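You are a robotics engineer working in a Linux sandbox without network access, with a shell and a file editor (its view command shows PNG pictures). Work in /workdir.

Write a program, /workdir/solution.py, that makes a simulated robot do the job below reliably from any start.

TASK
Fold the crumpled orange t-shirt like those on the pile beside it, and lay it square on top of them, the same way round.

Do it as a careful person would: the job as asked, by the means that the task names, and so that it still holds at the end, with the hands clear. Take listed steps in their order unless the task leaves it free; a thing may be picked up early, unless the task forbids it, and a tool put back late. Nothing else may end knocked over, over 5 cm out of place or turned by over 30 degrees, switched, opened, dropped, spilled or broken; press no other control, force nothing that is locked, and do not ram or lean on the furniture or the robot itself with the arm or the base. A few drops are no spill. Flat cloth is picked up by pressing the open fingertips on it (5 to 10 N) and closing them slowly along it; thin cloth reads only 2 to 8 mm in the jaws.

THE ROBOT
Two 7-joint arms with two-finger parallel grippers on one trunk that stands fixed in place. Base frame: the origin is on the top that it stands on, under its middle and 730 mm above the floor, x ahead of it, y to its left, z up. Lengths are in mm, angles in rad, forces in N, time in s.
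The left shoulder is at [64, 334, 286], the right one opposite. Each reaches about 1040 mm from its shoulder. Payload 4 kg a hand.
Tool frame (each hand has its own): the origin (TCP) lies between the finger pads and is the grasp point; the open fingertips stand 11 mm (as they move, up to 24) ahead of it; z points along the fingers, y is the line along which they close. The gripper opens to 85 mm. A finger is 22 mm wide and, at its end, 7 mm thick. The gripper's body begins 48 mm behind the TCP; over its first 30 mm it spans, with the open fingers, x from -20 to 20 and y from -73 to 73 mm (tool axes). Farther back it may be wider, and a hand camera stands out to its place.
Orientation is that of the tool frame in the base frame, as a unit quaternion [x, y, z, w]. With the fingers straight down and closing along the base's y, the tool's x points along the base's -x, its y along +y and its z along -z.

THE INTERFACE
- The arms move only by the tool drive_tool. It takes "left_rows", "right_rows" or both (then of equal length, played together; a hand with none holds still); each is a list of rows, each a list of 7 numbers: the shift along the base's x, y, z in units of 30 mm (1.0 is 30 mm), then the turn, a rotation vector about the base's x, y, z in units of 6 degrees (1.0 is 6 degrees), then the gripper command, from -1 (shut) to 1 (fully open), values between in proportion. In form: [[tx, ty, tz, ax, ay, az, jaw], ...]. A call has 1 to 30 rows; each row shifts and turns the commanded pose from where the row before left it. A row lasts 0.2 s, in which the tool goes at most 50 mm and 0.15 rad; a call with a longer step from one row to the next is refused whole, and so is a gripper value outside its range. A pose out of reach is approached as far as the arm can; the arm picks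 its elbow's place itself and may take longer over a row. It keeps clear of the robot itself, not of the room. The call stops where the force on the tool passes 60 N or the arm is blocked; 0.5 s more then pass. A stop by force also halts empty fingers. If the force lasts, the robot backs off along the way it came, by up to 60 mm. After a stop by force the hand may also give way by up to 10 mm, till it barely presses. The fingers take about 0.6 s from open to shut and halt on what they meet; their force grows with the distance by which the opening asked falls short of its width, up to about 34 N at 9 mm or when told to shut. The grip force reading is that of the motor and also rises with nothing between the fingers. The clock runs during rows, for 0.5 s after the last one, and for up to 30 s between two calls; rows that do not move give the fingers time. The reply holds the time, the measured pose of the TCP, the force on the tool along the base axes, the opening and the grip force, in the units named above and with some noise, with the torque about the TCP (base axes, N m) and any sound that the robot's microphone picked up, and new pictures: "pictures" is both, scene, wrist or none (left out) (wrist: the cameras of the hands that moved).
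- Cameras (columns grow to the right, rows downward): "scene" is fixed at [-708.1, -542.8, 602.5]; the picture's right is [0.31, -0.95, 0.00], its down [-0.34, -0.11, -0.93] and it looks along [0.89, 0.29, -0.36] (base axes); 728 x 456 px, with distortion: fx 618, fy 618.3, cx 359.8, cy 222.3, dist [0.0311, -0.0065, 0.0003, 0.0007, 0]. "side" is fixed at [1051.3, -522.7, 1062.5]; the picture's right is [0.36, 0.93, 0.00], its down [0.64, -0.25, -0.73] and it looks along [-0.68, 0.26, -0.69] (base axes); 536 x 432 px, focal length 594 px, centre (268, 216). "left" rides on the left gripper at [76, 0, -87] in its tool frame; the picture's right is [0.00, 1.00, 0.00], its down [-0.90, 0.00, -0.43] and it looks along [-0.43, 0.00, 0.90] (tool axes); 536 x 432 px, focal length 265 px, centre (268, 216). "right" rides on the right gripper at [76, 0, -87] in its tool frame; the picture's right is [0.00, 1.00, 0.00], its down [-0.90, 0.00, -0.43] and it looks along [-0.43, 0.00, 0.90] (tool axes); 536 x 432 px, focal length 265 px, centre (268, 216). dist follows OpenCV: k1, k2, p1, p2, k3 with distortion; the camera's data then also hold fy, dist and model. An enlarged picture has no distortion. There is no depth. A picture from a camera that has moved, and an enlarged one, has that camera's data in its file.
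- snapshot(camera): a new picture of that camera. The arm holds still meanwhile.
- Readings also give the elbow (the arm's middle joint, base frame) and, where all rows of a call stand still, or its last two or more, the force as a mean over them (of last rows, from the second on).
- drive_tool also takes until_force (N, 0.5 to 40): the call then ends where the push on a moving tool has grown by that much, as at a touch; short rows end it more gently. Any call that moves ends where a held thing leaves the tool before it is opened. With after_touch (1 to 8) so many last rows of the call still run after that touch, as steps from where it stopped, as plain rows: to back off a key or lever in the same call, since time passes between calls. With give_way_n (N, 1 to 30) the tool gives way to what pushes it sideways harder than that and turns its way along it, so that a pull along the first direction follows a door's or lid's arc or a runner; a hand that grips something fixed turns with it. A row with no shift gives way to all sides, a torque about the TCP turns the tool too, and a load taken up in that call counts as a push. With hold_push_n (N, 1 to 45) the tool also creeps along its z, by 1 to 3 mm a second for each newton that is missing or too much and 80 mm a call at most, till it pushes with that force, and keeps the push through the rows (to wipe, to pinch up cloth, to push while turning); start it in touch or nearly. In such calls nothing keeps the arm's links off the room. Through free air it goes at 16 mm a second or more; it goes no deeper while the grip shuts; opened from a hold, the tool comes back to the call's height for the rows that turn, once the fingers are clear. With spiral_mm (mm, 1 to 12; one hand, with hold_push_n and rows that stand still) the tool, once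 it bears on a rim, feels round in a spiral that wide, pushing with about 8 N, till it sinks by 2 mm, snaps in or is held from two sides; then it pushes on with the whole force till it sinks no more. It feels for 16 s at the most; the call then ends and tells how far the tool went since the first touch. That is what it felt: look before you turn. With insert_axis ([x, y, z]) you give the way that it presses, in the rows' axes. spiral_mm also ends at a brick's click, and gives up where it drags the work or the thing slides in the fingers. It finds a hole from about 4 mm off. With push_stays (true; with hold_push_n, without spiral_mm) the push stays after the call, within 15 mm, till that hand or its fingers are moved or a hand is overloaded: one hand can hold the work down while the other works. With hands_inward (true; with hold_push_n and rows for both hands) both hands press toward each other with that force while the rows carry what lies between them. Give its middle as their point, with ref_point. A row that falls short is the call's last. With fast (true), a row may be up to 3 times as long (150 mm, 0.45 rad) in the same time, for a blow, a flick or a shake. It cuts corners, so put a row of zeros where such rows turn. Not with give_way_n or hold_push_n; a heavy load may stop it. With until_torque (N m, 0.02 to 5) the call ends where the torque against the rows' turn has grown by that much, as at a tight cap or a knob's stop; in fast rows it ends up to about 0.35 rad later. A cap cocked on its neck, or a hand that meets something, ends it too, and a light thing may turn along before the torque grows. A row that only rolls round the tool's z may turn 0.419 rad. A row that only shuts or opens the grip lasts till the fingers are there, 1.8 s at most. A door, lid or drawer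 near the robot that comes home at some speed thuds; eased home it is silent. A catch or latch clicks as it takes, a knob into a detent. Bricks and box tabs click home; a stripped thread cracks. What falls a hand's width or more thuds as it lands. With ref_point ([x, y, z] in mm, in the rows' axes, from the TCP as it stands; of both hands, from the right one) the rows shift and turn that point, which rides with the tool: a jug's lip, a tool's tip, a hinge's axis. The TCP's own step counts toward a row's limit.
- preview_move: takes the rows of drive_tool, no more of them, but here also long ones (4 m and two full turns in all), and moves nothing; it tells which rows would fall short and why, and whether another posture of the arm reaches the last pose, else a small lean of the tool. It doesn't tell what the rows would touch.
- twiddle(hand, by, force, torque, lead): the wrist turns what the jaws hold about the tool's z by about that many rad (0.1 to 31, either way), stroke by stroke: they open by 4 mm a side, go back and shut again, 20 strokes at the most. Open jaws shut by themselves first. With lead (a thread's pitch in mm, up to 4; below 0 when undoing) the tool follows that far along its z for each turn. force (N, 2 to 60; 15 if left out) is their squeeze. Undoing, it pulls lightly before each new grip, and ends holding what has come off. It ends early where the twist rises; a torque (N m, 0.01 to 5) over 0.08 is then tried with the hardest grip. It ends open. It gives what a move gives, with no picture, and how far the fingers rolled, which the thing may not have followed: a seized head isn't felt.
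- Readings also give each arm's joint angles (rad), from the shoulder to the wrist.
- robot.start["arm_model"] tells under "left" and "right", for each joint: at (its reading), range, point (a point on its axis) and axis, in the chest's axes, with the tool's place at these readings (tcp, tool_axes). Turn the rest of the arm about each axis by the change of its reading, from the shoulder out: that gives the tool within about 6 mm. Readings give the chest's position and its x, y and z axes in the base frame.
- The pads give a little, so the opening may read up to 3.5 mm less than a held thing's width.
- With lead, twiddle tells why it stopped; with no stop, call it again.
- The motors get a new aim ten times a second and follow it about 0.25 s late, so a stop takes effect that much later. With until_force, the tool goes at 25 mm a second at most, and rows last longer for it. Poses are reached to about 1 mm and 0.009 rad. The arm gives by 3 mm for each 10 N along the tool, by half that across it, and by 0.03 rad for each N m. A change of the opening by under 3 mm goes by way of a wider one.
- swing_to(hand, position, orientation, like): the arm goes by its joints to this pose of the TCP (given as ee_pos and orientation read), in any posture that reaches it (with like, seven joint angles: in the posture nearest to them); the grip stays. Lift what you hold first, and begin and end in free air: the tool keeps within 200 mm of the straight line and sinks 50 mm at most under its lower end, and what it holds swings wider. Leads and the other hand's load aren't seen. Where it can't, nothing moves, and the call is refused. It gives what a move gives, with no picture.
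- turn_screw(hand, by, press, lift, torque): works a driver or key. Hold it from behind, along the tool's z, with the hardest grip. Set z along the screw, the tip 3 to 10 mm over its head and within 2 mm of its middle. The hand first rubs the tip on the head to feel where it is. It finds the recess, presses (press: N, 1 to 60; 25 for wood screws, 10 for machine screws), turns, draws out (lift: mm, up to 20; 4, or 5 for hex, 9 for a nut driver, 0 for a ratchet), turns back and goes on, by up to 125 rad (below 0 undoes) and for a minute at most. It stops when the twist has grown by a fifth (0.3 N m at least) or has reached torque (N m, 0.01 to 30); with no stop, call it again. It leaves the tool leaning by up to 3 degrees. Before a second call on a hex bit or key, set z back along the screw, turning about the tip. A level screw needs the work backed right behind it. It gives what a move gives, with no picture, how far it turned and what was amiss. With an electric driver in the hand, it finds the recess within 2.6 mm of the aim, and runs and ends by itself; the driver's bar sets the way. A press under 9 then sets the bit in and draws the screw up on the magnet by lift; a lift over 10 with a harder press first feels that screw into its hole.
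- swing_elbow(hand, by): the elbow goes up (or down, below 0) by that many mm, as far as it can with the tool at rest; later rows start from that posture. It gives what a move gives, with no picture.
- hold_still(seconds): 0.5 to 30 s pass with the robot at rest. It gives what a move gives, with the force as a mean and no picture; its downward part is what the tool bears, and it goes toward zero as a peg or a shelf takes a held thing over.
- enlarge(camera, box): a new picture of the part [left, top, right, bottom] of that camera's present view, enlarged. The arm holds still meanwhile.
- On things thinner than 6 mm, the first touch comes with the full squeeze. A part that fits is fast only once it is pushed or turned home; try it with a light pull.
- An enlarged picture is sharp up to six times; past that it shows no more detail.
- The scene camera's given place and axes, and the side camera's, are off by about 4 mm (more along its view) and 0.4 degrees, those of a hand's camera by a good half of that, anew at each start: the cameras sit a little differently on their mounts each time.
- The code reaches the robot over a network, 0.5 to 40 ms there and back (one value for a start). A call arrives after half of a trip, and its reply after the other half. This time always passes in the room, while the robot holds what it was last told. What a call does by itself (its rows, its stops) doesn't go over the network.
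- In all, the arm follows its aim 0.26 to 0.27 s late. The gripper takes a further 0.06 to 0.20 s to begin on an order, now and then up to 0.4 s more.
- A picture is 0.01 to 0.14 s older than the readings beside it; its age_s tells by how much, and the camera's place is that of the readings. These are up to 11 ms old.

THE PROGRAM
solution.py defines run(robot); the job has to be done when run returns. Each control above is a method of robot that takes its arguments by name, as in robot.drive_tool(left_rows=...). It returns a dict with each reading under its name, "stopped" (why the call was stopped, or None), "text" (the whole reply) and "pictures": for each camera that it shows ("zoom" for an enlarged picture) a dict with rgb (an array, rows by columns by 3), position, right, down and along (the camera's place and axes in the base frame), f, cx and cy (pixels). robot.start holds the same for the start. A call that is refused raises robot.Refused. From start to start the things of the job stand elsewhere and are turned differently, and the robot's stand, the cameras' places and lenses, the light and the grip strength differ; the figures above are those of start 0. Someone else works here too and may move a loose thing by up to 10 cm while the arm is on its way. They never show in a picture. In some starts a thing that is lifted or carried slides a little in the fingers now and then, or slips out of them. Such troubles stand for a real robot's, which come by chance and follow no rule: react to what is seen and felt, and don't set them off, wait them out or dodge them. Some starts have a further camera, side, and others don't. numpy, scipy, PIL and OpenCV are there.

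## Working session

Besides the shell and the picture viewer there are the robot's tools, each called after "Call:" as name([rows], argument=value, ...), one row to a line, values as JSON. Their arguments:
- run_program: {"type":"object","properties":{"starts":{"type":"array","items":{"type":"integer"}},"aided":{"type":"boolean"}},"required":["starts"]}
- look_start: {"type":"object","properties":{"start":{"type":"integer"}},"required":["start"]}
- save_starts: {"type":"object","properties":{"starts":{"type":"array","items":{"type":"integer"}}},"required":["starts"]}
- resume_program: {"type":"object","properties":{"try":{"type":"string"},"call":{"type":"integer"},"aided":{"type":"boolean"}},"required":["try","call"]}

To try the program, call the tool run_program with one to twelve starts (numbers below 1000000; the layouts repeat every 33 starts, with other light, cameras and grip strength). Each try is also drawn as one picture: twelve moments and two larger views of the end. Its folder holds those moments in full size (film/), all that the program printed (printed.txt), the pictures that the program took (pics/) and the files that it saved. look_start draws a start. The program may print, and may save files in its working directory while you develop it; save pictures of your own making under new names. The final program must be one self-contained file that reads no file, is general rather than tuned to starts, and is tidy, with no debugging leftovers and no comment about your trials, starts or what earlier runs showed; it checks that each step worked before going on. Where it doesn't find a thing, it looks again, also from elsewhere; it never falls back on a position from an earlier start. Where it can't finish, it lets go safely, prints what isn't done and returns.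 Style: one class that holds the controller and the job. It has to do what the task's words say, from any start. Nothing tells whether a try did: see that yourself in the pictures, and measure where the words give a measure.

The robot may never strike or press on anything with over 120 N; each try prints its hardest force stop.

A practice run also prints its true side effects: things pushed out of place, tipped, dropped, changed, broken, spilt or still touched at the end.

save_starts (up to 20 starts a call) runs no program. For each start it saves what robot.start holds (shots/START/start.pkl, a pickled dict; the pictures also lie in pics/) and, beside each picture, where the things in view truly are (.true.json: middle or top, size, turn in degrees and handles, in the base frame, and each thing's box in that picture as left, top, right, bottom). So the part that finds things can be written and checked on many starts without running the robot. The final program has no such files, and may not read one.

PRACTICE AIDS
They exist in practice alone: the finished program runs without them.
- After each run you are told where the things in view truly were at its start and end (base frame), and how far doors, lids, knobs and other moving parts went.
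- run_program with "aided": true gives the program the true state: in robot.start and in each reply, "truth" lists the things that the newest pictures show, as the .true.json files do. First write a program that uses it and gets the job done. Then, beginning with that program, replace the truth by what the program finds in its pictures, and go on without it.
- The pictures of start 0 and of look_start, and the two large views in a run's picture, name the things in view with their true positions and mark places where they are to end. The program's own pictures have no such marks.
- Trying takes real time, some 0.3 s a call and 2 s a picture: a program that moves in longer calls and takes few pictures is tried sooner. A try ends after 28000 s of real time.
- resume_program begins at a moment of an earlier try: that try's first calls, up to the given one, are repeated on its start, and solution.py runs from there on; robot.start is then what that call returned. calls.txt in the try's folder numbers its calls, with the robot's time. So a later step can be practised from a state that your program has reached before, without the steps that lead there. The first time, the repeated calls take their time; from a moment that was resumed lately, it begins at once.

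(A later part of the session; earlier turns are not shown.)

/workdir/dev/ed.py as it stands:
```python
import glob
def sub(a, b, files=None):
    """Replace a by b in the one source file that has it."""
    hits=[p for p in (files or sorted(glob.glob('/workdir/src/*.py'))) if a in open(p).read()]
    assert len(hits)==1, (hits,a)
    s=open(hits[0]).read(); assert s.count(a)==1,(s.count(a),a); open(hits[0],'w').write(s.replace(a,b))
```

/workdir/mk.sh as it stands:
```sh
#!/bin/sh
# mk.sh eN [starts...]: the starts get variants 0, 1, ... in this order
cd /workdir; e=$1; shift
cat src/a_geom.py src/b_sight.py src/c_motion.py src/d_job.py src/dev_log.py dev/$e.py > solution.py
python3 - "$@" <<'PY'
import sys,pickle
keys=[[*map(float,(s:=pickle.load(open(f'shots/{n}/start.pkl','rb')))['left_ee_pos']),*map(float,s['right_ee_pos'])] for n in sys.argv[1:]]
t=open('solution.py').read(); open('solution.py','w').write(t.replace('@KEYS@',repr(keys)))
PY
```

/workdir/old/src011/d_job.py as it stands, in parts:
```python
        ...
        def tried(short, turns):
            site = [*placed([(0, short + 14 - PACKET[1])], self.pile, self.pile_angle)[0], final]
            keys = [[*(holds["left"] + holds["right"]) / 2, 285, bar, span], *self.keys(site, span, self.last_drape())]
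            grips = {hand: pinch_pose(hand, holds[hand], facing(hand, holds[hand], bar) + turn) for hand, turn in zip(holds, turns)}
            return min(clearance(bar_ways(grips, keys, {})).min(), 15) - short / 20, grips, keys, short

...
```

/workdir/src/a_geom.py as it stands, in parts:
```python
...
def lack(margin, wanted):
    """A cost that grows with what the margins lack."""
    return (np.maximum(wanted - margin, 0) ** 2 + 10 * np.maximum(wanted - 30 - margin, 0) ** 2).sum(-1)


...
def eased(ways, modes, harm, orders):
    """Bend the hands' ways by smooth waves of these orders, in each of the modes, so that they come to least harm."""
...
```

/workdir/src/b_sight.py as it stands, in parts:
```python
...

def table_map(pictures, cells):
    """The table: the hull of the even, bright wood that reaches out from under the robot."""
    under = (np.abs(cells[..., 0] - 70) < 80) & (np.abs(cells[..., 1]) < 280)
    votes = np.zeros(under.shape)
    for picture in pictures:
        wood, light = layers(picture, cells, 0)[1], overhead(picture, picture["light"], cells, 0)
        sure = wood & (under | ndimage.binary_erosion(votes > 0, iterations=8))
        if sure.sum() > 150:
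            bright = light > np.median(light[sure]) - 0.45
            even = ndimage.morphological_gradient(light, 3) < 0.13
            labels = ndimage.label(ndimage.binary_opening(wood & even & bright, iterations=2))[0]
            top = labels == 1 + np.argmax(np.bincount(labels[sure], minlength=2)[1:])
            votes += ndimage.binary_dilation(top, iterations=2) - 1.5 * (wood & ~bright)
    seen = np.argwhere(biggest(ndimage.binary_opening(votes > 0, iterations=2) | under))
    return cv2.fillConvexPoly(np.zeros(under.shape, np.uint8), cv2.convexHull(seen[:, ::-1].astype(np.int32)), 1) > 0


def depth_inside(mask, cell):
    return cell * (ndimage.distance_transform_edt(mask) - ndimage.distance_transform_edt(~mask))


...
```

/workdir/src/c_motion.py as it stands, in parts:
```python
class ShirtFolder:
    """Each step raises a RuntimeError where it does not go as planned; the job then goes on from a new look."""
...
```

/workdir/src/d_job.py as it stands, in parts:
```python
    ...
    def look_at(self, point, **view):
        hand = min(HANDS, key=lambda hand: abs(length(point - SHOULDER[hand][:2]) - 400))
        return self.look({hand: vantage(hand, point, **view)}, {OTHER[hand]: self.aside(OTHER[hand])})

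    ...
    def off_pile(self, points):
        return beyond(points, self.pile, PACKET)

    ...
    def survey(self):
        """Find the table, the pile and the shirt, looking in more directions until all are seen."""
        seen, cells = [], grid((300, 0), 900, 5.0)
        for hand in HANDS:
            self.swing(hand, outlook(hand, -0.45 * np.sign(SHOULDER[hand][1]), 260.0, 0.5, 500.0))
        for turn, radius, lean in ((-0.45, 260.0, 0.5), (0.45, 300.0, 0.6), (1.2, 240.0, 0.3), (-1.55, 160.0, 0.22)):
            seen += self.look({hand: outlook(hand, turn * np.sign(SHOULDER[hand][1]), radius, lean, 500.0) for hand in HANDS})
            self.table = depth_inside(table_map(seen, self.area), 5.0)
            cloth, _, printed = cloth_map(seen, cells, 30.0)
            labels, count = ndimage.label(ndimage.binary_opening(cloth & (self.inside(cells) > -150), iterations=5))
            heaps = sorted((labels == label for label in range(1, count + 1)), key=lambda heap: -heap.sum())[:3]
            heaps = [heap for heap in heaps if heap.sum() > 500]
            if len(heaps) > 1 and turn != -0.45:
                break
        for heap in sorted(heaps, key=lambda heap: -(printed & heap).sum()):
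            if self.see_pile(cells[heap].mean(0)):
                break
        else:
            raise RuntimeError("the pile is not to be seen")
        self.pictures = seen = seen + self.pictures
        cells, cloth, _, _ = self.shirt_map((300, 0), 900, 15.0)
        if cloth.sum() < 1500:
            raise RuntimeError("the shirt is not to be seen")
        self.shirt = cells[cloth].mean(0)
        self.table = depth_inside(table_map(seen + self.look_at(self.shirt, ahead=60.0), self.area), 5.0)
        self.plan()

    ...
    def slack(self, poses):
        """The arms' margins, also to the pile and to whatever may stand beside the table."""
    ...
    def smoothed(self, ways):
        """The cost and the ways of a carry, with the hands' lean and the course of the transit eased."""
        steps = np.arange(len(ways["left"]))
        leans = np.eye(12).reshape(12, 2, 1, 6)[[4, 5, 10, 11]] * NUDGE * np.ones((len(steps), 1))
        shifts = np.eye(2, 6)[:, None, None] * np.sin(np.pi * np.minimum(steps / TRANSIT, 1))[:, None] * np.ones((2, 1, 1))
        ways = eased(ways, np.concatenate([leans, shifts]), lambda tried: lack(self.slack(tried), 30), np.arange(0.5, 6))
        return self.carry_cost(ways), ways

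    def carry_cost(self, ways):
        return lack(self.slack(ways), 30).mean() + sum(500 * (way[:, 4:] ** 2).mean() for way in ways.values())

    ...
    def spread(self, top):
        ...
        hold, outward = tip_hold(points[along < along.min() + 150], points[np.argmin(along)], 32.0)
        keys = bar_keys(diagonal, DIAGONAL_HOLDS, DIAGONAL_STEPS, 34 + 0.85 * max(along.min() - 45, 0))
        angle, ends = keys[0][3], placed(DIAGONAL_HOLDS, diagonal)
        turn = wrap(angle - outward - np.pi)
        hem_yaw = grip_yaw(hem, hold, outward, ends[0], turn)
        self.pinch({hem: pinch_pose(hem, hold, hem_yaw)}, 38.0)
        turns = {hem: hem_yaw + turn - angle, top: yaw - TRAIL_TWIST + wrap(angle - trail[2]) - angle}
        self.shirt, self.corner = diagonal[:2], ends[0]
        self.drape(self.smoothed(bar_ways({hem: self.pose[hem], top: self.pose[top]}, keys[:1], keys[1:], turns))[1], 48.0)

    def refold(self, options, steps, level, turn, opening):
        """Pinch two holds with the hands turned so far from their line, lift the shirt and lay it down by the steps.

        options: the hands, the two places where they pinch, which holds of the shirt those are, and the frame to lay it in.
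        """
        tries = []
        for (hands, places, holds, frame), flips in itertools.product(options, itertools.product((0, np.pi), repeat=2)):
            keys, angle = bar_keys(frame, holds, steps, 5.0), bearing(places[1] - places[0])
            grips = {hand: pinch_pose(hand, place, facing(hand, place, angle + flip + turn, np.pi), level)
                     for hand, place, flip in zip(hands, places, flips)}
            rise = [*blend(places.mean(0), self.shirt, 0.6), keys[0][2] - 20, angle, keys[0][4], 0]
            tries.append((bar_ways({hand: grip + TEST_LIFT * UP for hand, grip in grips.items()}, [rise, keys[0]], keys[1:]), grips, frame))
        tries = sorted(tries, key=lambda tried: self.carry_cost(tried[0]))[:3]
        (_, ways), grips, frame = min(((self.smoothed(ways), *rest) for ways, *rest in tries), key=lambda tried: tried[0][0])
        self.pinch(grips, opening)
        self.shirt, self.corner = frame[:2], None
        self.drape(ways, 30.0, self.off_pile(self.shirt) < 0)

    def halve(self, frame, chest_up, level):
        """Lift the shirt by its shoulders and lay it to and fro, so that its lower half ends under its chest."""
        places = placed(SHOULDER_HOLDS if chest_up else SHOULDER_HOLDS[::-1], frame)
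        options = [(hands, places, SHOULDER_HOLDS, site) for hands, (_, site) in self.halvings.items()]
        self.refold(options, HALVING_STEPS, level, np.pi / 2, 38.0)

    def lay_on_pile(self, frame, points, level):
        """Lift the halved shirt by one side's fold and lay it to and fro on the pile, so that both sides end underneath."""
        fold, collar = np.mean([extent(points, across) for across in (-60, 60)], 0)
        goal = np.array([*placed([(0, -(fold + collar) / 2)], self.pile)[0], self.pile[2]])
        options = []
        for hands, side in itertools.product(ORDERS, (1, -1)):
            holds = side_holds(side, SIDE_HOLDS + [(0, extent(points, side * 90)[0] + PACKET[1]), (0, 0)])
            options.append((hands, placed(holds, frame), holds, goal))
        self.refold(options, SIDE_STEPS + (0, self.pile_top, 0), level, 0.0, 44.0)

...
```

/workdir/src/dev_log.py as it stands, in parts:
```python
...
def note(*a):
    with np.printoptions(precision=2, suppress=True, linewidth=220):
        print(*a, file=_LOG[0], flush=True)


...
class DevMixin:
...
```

```bash
cd /workdir && python3 dev/pl.py 4 2 0 17 24 27 19 3 1 23 7; grep -E "TROUBLE|^#|plans|pile" /tmp/mock/7/log.txt | head -12 | cut -c1-200; grep -E "plans|pile|drape" /tmp/mock/27/log.txt | sed 's/np.float64//g; s/array//g' | cut -c1-400
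```

```text
4 t 2.5 halvings [2280, 3099] openings {'right': 3519, 'left': 5041}
     trail 445 0(m104@61 l0.0) 0(m120@31 l0.0) 283(m43@0 l0.4)
     diag 794 0(m88@16 l0.0) 103(m32@69 l0.0) 232(m87@14 l0.0)
     half 639 34(m34@43 l0.0) 0(m39@60 l0.0) 100(m30@70 l0.0) 0(m71@20 l0.0)
2 t 2.3 halvings [4178, 4560] openings {'right': 28189, 'left': 9862}
     trail 880 1(m85@1 l0.0) 0(m125@22 l0.0) 732(m41@0 l0.7)
     diag 4805 449(m26@76 l0.0) 422(m22@35 l0.0) 79(m41@0 l0.2)
     half 1687 2(m49@1 l0.0) 228(m24@14 l0.0) 67(m32@68 l0.0) 175(m27@46 l0.1)
0 t 2.4 halvings [6872, 16868] openings {'right': 32806, 'left': 27121}
     trail 1703 403(m31@15 l0.1) 31(m39@32 l0.1) 423(m41@0 l0.5)
     diag 18547 3141(m3@37 l0.0) 11590(m0@51 l0.4) 0(m97@18 l0.0)
     half 4906 1295(m16@77 l0.0) 727(m23@68 l0.1) 101(m29@68 l0.0) 1411(m31@46 l0.1)
17 t 2.5 halvings [3911, 6667] openings {'right': 14860, 'left': 9006}
     trail 1056 7(m39@15 l0.0) 0(m57@30 l0.0) 393(m41@0 l0.5)
     diag 1283 100(m30@62 l0.0) 40(m37@51 l0.1) 0(m47@18 l0.0)
     half 1808 338(m27@0 l0.1) 19(m52@14 l0.1) 0(m57@68 l0.0) 294(m31@46 l0.1)
24 t 2.3 halvings [32263, 31222] openings {'right': 68467, 'left': 78879}
     trail 3078 377(m31@61 l0.0) 96(m30@14 l0.0) 240(m53@2 l0.4)
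     diag 33127 5604(m-3@52 l0.1) 11688(m1@33 l0.0) 633(m36@36 l0.5)
     half 20005 2144(m9@76 l0.0) 5244(m-2@14 l0.2) 1632(m7@40 l0.0) 9147(m41@18 l0.5)
27 t 2.6 halvings [3716, 8799] openings {'right': 23291, 'left': 12599}
     trail 1129 101(m37@15 l0.1) 34(m50@1 l0.1) 438(m41@0 l0.5)
     diag 2671 101(m29@62 l0.0) 1181(m14@51 l0.2) 0(m52@18 l0.0)
     half 2007 265(m29@77 l0.0) 25(m40@14 l0.1) 59(m32@68 l0.0) 465(m29@46 l0.1)
19 t 2.6 halvings [6264, 6924] openings {'right': 6947, 'left': 7890}
     trail 461 0(m79@34 l0.0) 0(m87@5 l0.0) 290(m43@0 l0.4)
     diag 221 0(m41@32 l0.0) 33(m38@54 l0.1) 6(m41@0 l0.1)
     half 491 0(m39@78 l0.0) 0(m84@19 l0.0) 56(m41@0 l0.2) 1(m58@2 l0.0)
3 t 2.7 halvings [7560, 8207] openings {'right': 8364, 'left': 9301}
     trail 554 1(m87@34 l0.0) 0(m92@5 l0.0) 319(m41@0 l0.5)
     diag 249 0(m79@32 l0.0) 40(m38@54 l0.1) 5(m42@0 l0.1)
     half 631 0(m40@78 l0.0) 0(m147@44 l0.0) 103(m41@0 l0.3) 4(m56@0 l0.1)
1 t 2.5 halvings [33694, 34565] openings {'right': 35076, 'left': 35217}
     trail 1367 0(m95@53 l0.0) 0(m145@23 l0.0) 733(m41@0 l0.7)
     diag 15 0(m53@1 l0.0) 0(m39@54 l0.0) 0(m53@18 l0.0)
     half 878 0(m58@40 l0.0) 1(m38@61 l0.0) 51(m41@18 l0.2) 19(m43@18 l0.1)
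23 t 2.5 halvings [42978, 43444] openings {'right': 43816, 'left': 44005}
     trail 738 1(m65@53 l0.0) 0(m106@23 l0.0) 372(m41@0 l0.5)
     diag 99 12(m50@1 l0.0) 0(m40@52 l0.0) 4(m43@18 l0.1)
     half 829 0(m68@40 l0.0) 0(m41@61 l0.0) 1(m38@54 l0.0) 11(m54@18 l0.1)
7 t 2.4 halvings [260138, 259645] openings {'right': 260843, 'left': 260898}
     trail 570 19(m39@1 l0.1) 0(m44@14 l0.0) 243(m53@0 l0.4)
     diag 628 0(m52@70 l0.0) 59(m37@10 l0.2) 21(m41@18 l0.1)
     half 1247 101(m30@43 l0.0) 27(m34@68 l0.0) 0(m75@16 l0.0) 79(m42@18 l0.2)
#1 [0 t=7.6 cpu 0.0] swing_to n=0 {}
#2 [0 t=14.4 cpu 0.0] swing_to n=0 {}
#3 [0 t=15.1 cpu 0.0] drive_tool n=1 {'pictures': 'wrist'}
#4 [0 t=16.6 cpu 0.1] drive_tool n=5 {'pictures': 'wrist', 'fast': True}
#5 [1 t=18.1 cpu 0.2] drive_tool n=5 {'pictures': 'wrist', 'fast': True}
#6 [1 t=21.2 cpu 0.2] drive_tool n=13 {'pictures': 'wrist', 'fast': True}
#7 [1 t=23.5 cpu 0.3] drive_tool n=9 {'pictures': 'wrist', 'fast': True}
TROUBLE there is no free way for the arms
#8 [1 t=24.0 cpu 0.2] hold_still n=0 {}
#9 [1 t=31.2 cpu 0.0] swing_to n=0 {}
#10 [1 t=34.0 cpu 0.0] swing_to n=0 {}
#11 [1 t=34.7 cpu 0.0] drive_tool n=1 {'pictures': 'wrist'}
pile [458.8  -37.04   2.35] 61.8 {'name': 'folded', 'centre': [(460.32651455244246), (-38.890872965260066), 52], 'yaw': (45.0)}
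plans 2.5 {('left', 'right'): ((3912.9424575286457), ([ 248.  , -208.  ,   -2.48])), ('right', 'left'): ((9518.449744653748), ([252. , 123. ,  -0.8]))} {'right': ((20634.06811348148), ([ 338.  , -251.  ,   -2.24]), ([279.  ,  29.  ,   2.34])), 'left': ((14552.068464341306), ([ 166.  , -161.  ,    1.36]), ([ 236.  , -158.  ,    0.74]))}
  drape ['right', 'left'] least margin 15.0 at (np.int64(34), np.int64(35)) lean 0.42
  pile band 0.0 1.0 [0. 0.]
  drape ['right', 'left'] least margin 26.0 at (np.int64(34), np.int64(69)) lean 0.13
  pile band 0.0 0.63 [0. 0.]
STAGE lay_on_pile [([267.8 , 116.37,  -0.79]), 0.0]
SHOT hover lay_on_pile 30
  drape ['right', 'left'] least margin -40.0 at (np.int64(24), np.int64(41)) lean 0.79
SHOT hang lay_on_pile 34
  pile fit [ 3.29 -0.47 -0.  ]
  pile band 0.0 1.0 [0. 0.]
SHOT after lay_on_pile 38
```

View /workdir/dev/o.png

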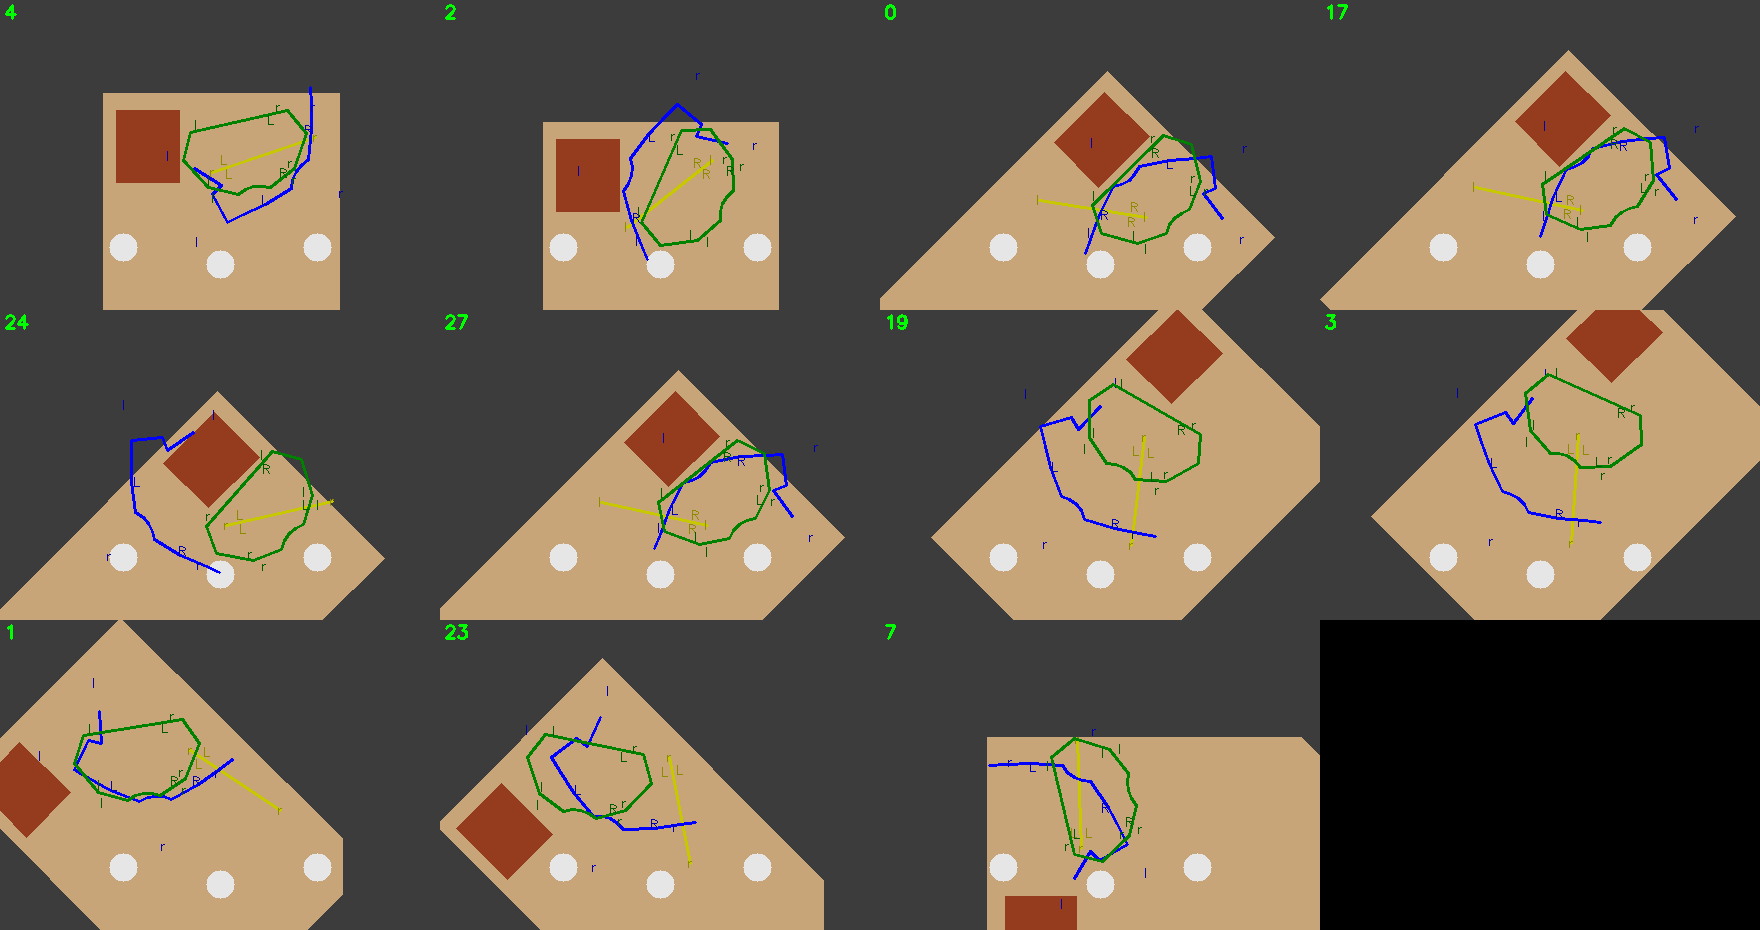

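```bash
cd /workdir && python3 - <<'EOF'
import sys,re; sys.path.insert(0,'dev')
from ed import sub
sub('''        options: the hands, the two places where they pinch, which holds of the shirt those are, and the frame to lay it in.''',
'''        options: the hands, the places where they pinch, which holds of the shirt those are, the frame to lay it in, its cost.''')
sub('for (hands, places, holds, frame), flips in','for (hands, places, holds, frame, cost), flips in')
sub('''keys[1:]), grips, frame))
        tries = sorted(tries, key=lambda tried: self.carry_cost(tried[0]))[:3]
        (_, ways), grips, frame = min(((self.smoothed(ways), *rest) for ways, *rest in tries), key=lambda tried: tried[0][0])
''','''keys[1:]), grips, frame, cost))

        def effort(tried):
            ways, grips, _, cost = tried
            return self.carry_cost(ways) + 0.2 * lack(self.slack(grips), 25) + 0.2 * cost

        ways, grips, frame, _ = min(((self.smoothed(ways), *rest) for ways, *rest in sorted(tries, key=effort)[:3]), key=effort)
''')
sub('SHOULDER_HOLDS, site) for hands, (_, site) in','SHOULDER_HOLDS, site, cost) for hands, (cost, site) in')
sub('holds, goal))','holds, goal, 0))')
sub('''        """The cost and the ways of a carry, with''','''        """The ways of a carry, with''')
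sub('''        ways = eased(ways, np.concatenate([leans, shifts]), lambda tried: lack(self.slack(tried), 30), np.arange(0.5, 6))
        return self.carry_cost(ways), ways
''','''        return eased(ways, np.concatenate([leans, shifts]), lambda tried: lack(self.slack(tried), 30), np.arange(0.5, 6))
''')
sub('keys[1:], turns))[1], 48.0)','keys[1:], turns)), 48.0)')
sub('''        self.table = depth_inside(table_map(seen + self.look_at(self.shirt, ahead=60.0), self.area), 5.0)
''','''        seen += self.look_at(self.shirt, ahead=60.0)
        self.table = depth_inside(table_map(seen, self.area, self.off_pile(self.area) < 15), 5.0)
''')
sub('''def table_map(pictures, cells):
    """The table: the hull of the even, bright wood that reaches out from under the robot."""''','''def table_map(pictures, cells, known=False):
    """The table: the hull of the known cells and of the even, bright wood that reaches out from under the robot."""''')
sub('iterations=2) | under))','iterations=2) | under) | known)')
EOF
./mk.sh e11; (python3 dev/ri.py 4 2 11 0 17 24 > /tmp/a.txt 2>&1; cp dev/o.png dev/o1.png) & python3 dev/ri.py 27 19 3 1 23 6 >/tmp/b.txt 2>&1; wait; cut -c1-330 /tmp/a.txt /tmp/b.txt | grep -v "^\['pick_up', 'spread', 'halve', 'lay_on_pile'\]"
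```

```text
start 4: t=91 awake=64 calls=34 wall=11 {(1, 23): -24, (2, 23): -23} [(29, (31, 70), 0.02, 184), (24, (35, 70), 0.06, 242), (29, (30, 40), 0.64, 266)]
start 2: t=97 awake=70 calls=35 wall=12 {(1, 23): -16, (2, 23): -15} [(0, (24, 23), 0.72, 214), (24, (34, 5), 0.32, 176), (29, (30, 40), 0.66, 328)]
start 11: t=91 awake=65 calls=34 wall=11 {} [(29, (31, 70), 0.02, 222), (43, (52, 61), 0.01, 248), (29, (43, 70), 0.71, 271)]
start 0: t=94 awake=67 calls=36 wall=11 {(18, 35): -5} [(-13, (30, 55), 0.91, 306), (-3, (0, 53), 0.14, 154), (17, (5, 40), 0.7, 336)]
start 17: t=99 awake=71 calls=37 wall=12 {} [(42, (23, 0), 0.35, 143), (6, (0, 23), 0.34, 187), (14, (24, 5), 0.87, 355)]
start 24: t=100 awake=73 calls=36 wall=13 {(18, 35): -9} [(-7, (30, 55), 0.79, 153), (7, (0, 53), 0.36, 157), (16, (6, 40), 0.65, 340)]
Going on from a new look: there is no free way for the arms
Going on from a new look: there is no free way for the arms
Going on from a new look: there is no free way for the arms
Not done: the shirt does not lie folded and square on the pile.
['pick_up', 'spread', 'halve', 'halve', 'halve', 'halve', 'lay_on_pile']
start 27: t=103 awake=75 calls=40 wall=16 {} [(15, (34, 35), 0.42, 139), (9, (34, 23), 1.02, 116), (18, (5, 40), 0.68, 333)]
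start 19: t=91 awake=64 calls=34 wall=11 {} [(17, (29, 55), 0.14, 228), (41, (33, 0), 0.19, 266), (23, (35, 71), 0.89, 428)]
start 3: t=91 awake=65 calls=35 wall=11 {} [(28, (32, 54), 0.08, 228), (41, (32, 0), 0.26, 303), (23, (34, 71), 1.09, 485)]
start 1: t=96 awake=71 calls=35 wall=11 {(32, 18): -3} [(27, (34, 23), 0.3, 268), (33, (0, 23), 0.08, 339), (-3, (34, 0), 1.57, 282)]
start 23: t=97 awake=70 calls=35 wall=11 {} [(22, (34, 15), 0.11, 239), (36, (34, 40), 0.04, 303), (26, (39, 12), 1.15, 231)]
start 6: t=97 awake=70 calls=35 wall=12 {(1, 23): -28, (2, 23): -28} [(0, (24, 23), 0.72, 216), (24, (34, 5), 0.32, 176), (29, (30, 40), 0.66, 328)]
```

```bash
cd /workdir && cat >> src/dev_log.py <<'EOF'


def _smoothed(self, ways):
    r = ShirtFolder.smoothed(self, ways); s = self.slack(r)
    note('    option', list(ways), [w[0, [0, 1, 3]].round(1).tolist() for w in r.values()], '->', [w[-1, [0, 1, 3]].round(1).tolist() for w in r.values()], round(self.carry_cost(ways)), round(self.carry_cost(r)), s.min().round(), list(map(int, np.unravel_index(s.argmin(), s.shape))))
    return r


DevMixin.smoothed = _smoothed
EOF
./mk.sh e11; python3 dev/ri.py 27 17 2 0 24 1 23 3 >/dev/null;  for s in 27 17; do grep -E "plans|option|STAGE|TROUBLE" /tmp/mock/$s/log.txt | sed 's/np.float64//g; s/array//g' | cut -c1-400 | head -14; done
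```

```text
plans 2.4 {('left', 'right'): ((3912.9424575286457), ([ 248.  , -208.  ,   -2.48])), ('right', 'left'): ((9518.449744653748), ([252. , 123. ,  -0.8]))} {'right': ((20634.06811348148), ([ 338.  , -251.  ,   -2.24]), ([279.  ,  29.  ,   2.34])), 'left': ((14552.068464341306), ([ 166.  , -161.  ,    1.36]), ([ 236.  , -158.  ,    0.74]))}
STAGE pick_up [0.0]
STAGE spread ['left']
    option ['right', 'left'] [[159.3, -15.5, 0.9], [244.0, 200.7, 0.6]] -> [[138.0, -445.4, 1.6], [118.8, -21.9, -1.5]] 9 8 15.0 [34, 35]
STAGE halve [([ 236.49, -156.88,    0.74]), np.True_, 0.0]
    option ['right', 'left'] [[372.9, -222.1, 0.7], [184.5, -15.0, 0.7]] -> [[185.9, -6.4, -0.8], [383.5, 184.9, -0.8]] 36 3 26.0 [34, 69]
    option ['right', 'left'] [[372.9, -222.1, 0.7], [184.5, -15.0, -2.4]] -> [[185.9, -6.4, -0.8], [383.5, 184.9, -3.9]] 66369 246 0.0 [34, 19]
    option ['left', 'right'] [[372.9, -222.1, -2.4], [184.5, -15.0, 0.7]] -> [[126.6, -128.2, 0.7], [295.2, -345.4, 3.8]] 111284 330 10.0 [34, 23]
TROUBLE there is no free way for the arms
STAGE halve [([ 236.58, -157.54,    0.74]), np.True_, 0.0]
    option ['right', 'left'] [[372.9, -222.9, 0.7], [184.7, -15.6, 0.7]] -> [[185.9, -6.4, -0.8], [383.5, 184.9, -0.8]] 36 3 26.0 [34, 69]
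    option ['right', 'left'] [[372.9, -222.9, 0.7], [184.7, -15.6, -2.4]] -> [[185.9, -6.4, -0.8], [383.5, 184.9, -3.9]] 66368 247 1.0 [34, 19]
    option ['left', 'right'] [[372.9, -222.9, -2.4], [184.7, -15.6, 0.7]] -> [[126.6, -128.2, 0.7], [295.2, -345.4, 3.8]] 111327 334 7.0 [34, 23]
TROUBLE there is no free way for the arms
plans 2.3 {('left', 'right'): ((4113.560047535828), ([ 260.  , -216.  ,   -2.54])), ('right', 'left'): ((6969.047689603354), ([275.  ,  80.  ,  -0.72]))} {'right': ((15255.696186280062), ([ 399.  , -289.  ,    2.62]), ([318.  ,  14.  ,   2.26])), 'left': ((13829.808548387782), ([244.  , -33.  ,   1.48]), ([256.  ,  92.  ,   1.52]))}
STAGE pick_up [0.0]
STAGE spread ['left']
    option ['right', 'left'] [[296.6, 55.5, 1.4], [278.1, 335.4, 0.7]] -> [[404.3, -195.9, 2.4], [61.1, 121.0, -0.7]] 3 3 42.0 [23, 0]
STAGE halve [([254.8 ,  92.07,   1.52]), np.True_, 0.0]
    option ['right', 'left'] [[397.4, 142.2, 1.5], [117.6, 152.4, 1.5]] -> [[219.5, -54.3, -0.7], [401.1, 152.2, -0.7]] 117 29 6.0 [0, 23]
    option ['left', 'right'] [[397.4, 142.2, -1.6], [117.7, 155.8, -1.6]] -> [[143.6, -129.1, 0.6], [298.8, -356.0, 0.6]] 1263 217 -18.0 [0, 23]
    option ['right', 'left'] [[397.4, 142.2, 1.5], [117.6, 152.4, -1.6]] -> [[219.5, -54.3, -0.7], [401.1, 152.2, -3.9]] 38035 151 7.0 [24, 23]
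STAGE lay_on_pile [([287.4 ,  78.  ,  -0.72]), 0.0]
    option ['right', 'left'] [[129.5, 75.3, -0.7], [274.1, -51.2, -0.7]] -> [[637.0, -72.5, 2.4], [504.6, 59.7, 2.4]] 26235 159 2.0 [34, 23]
    option ['right', 'left'] [[129.5, 75.3, -0.7], [274.1, -51.2, -3.9]] -> [[637.0, -72.5, 2.4], [504.6, 59.7, -0.8]] 31200 275 -16.0 [0, 46]
    option ['left', 'right'] [[413.6, 108.4, -0.7], [269.6, 234.4, -0.7]] -> [[361.8, -83.3, 2.4], [493.7, -214.9, 2.4]] 33718 161 14.0 [24, 5]
```

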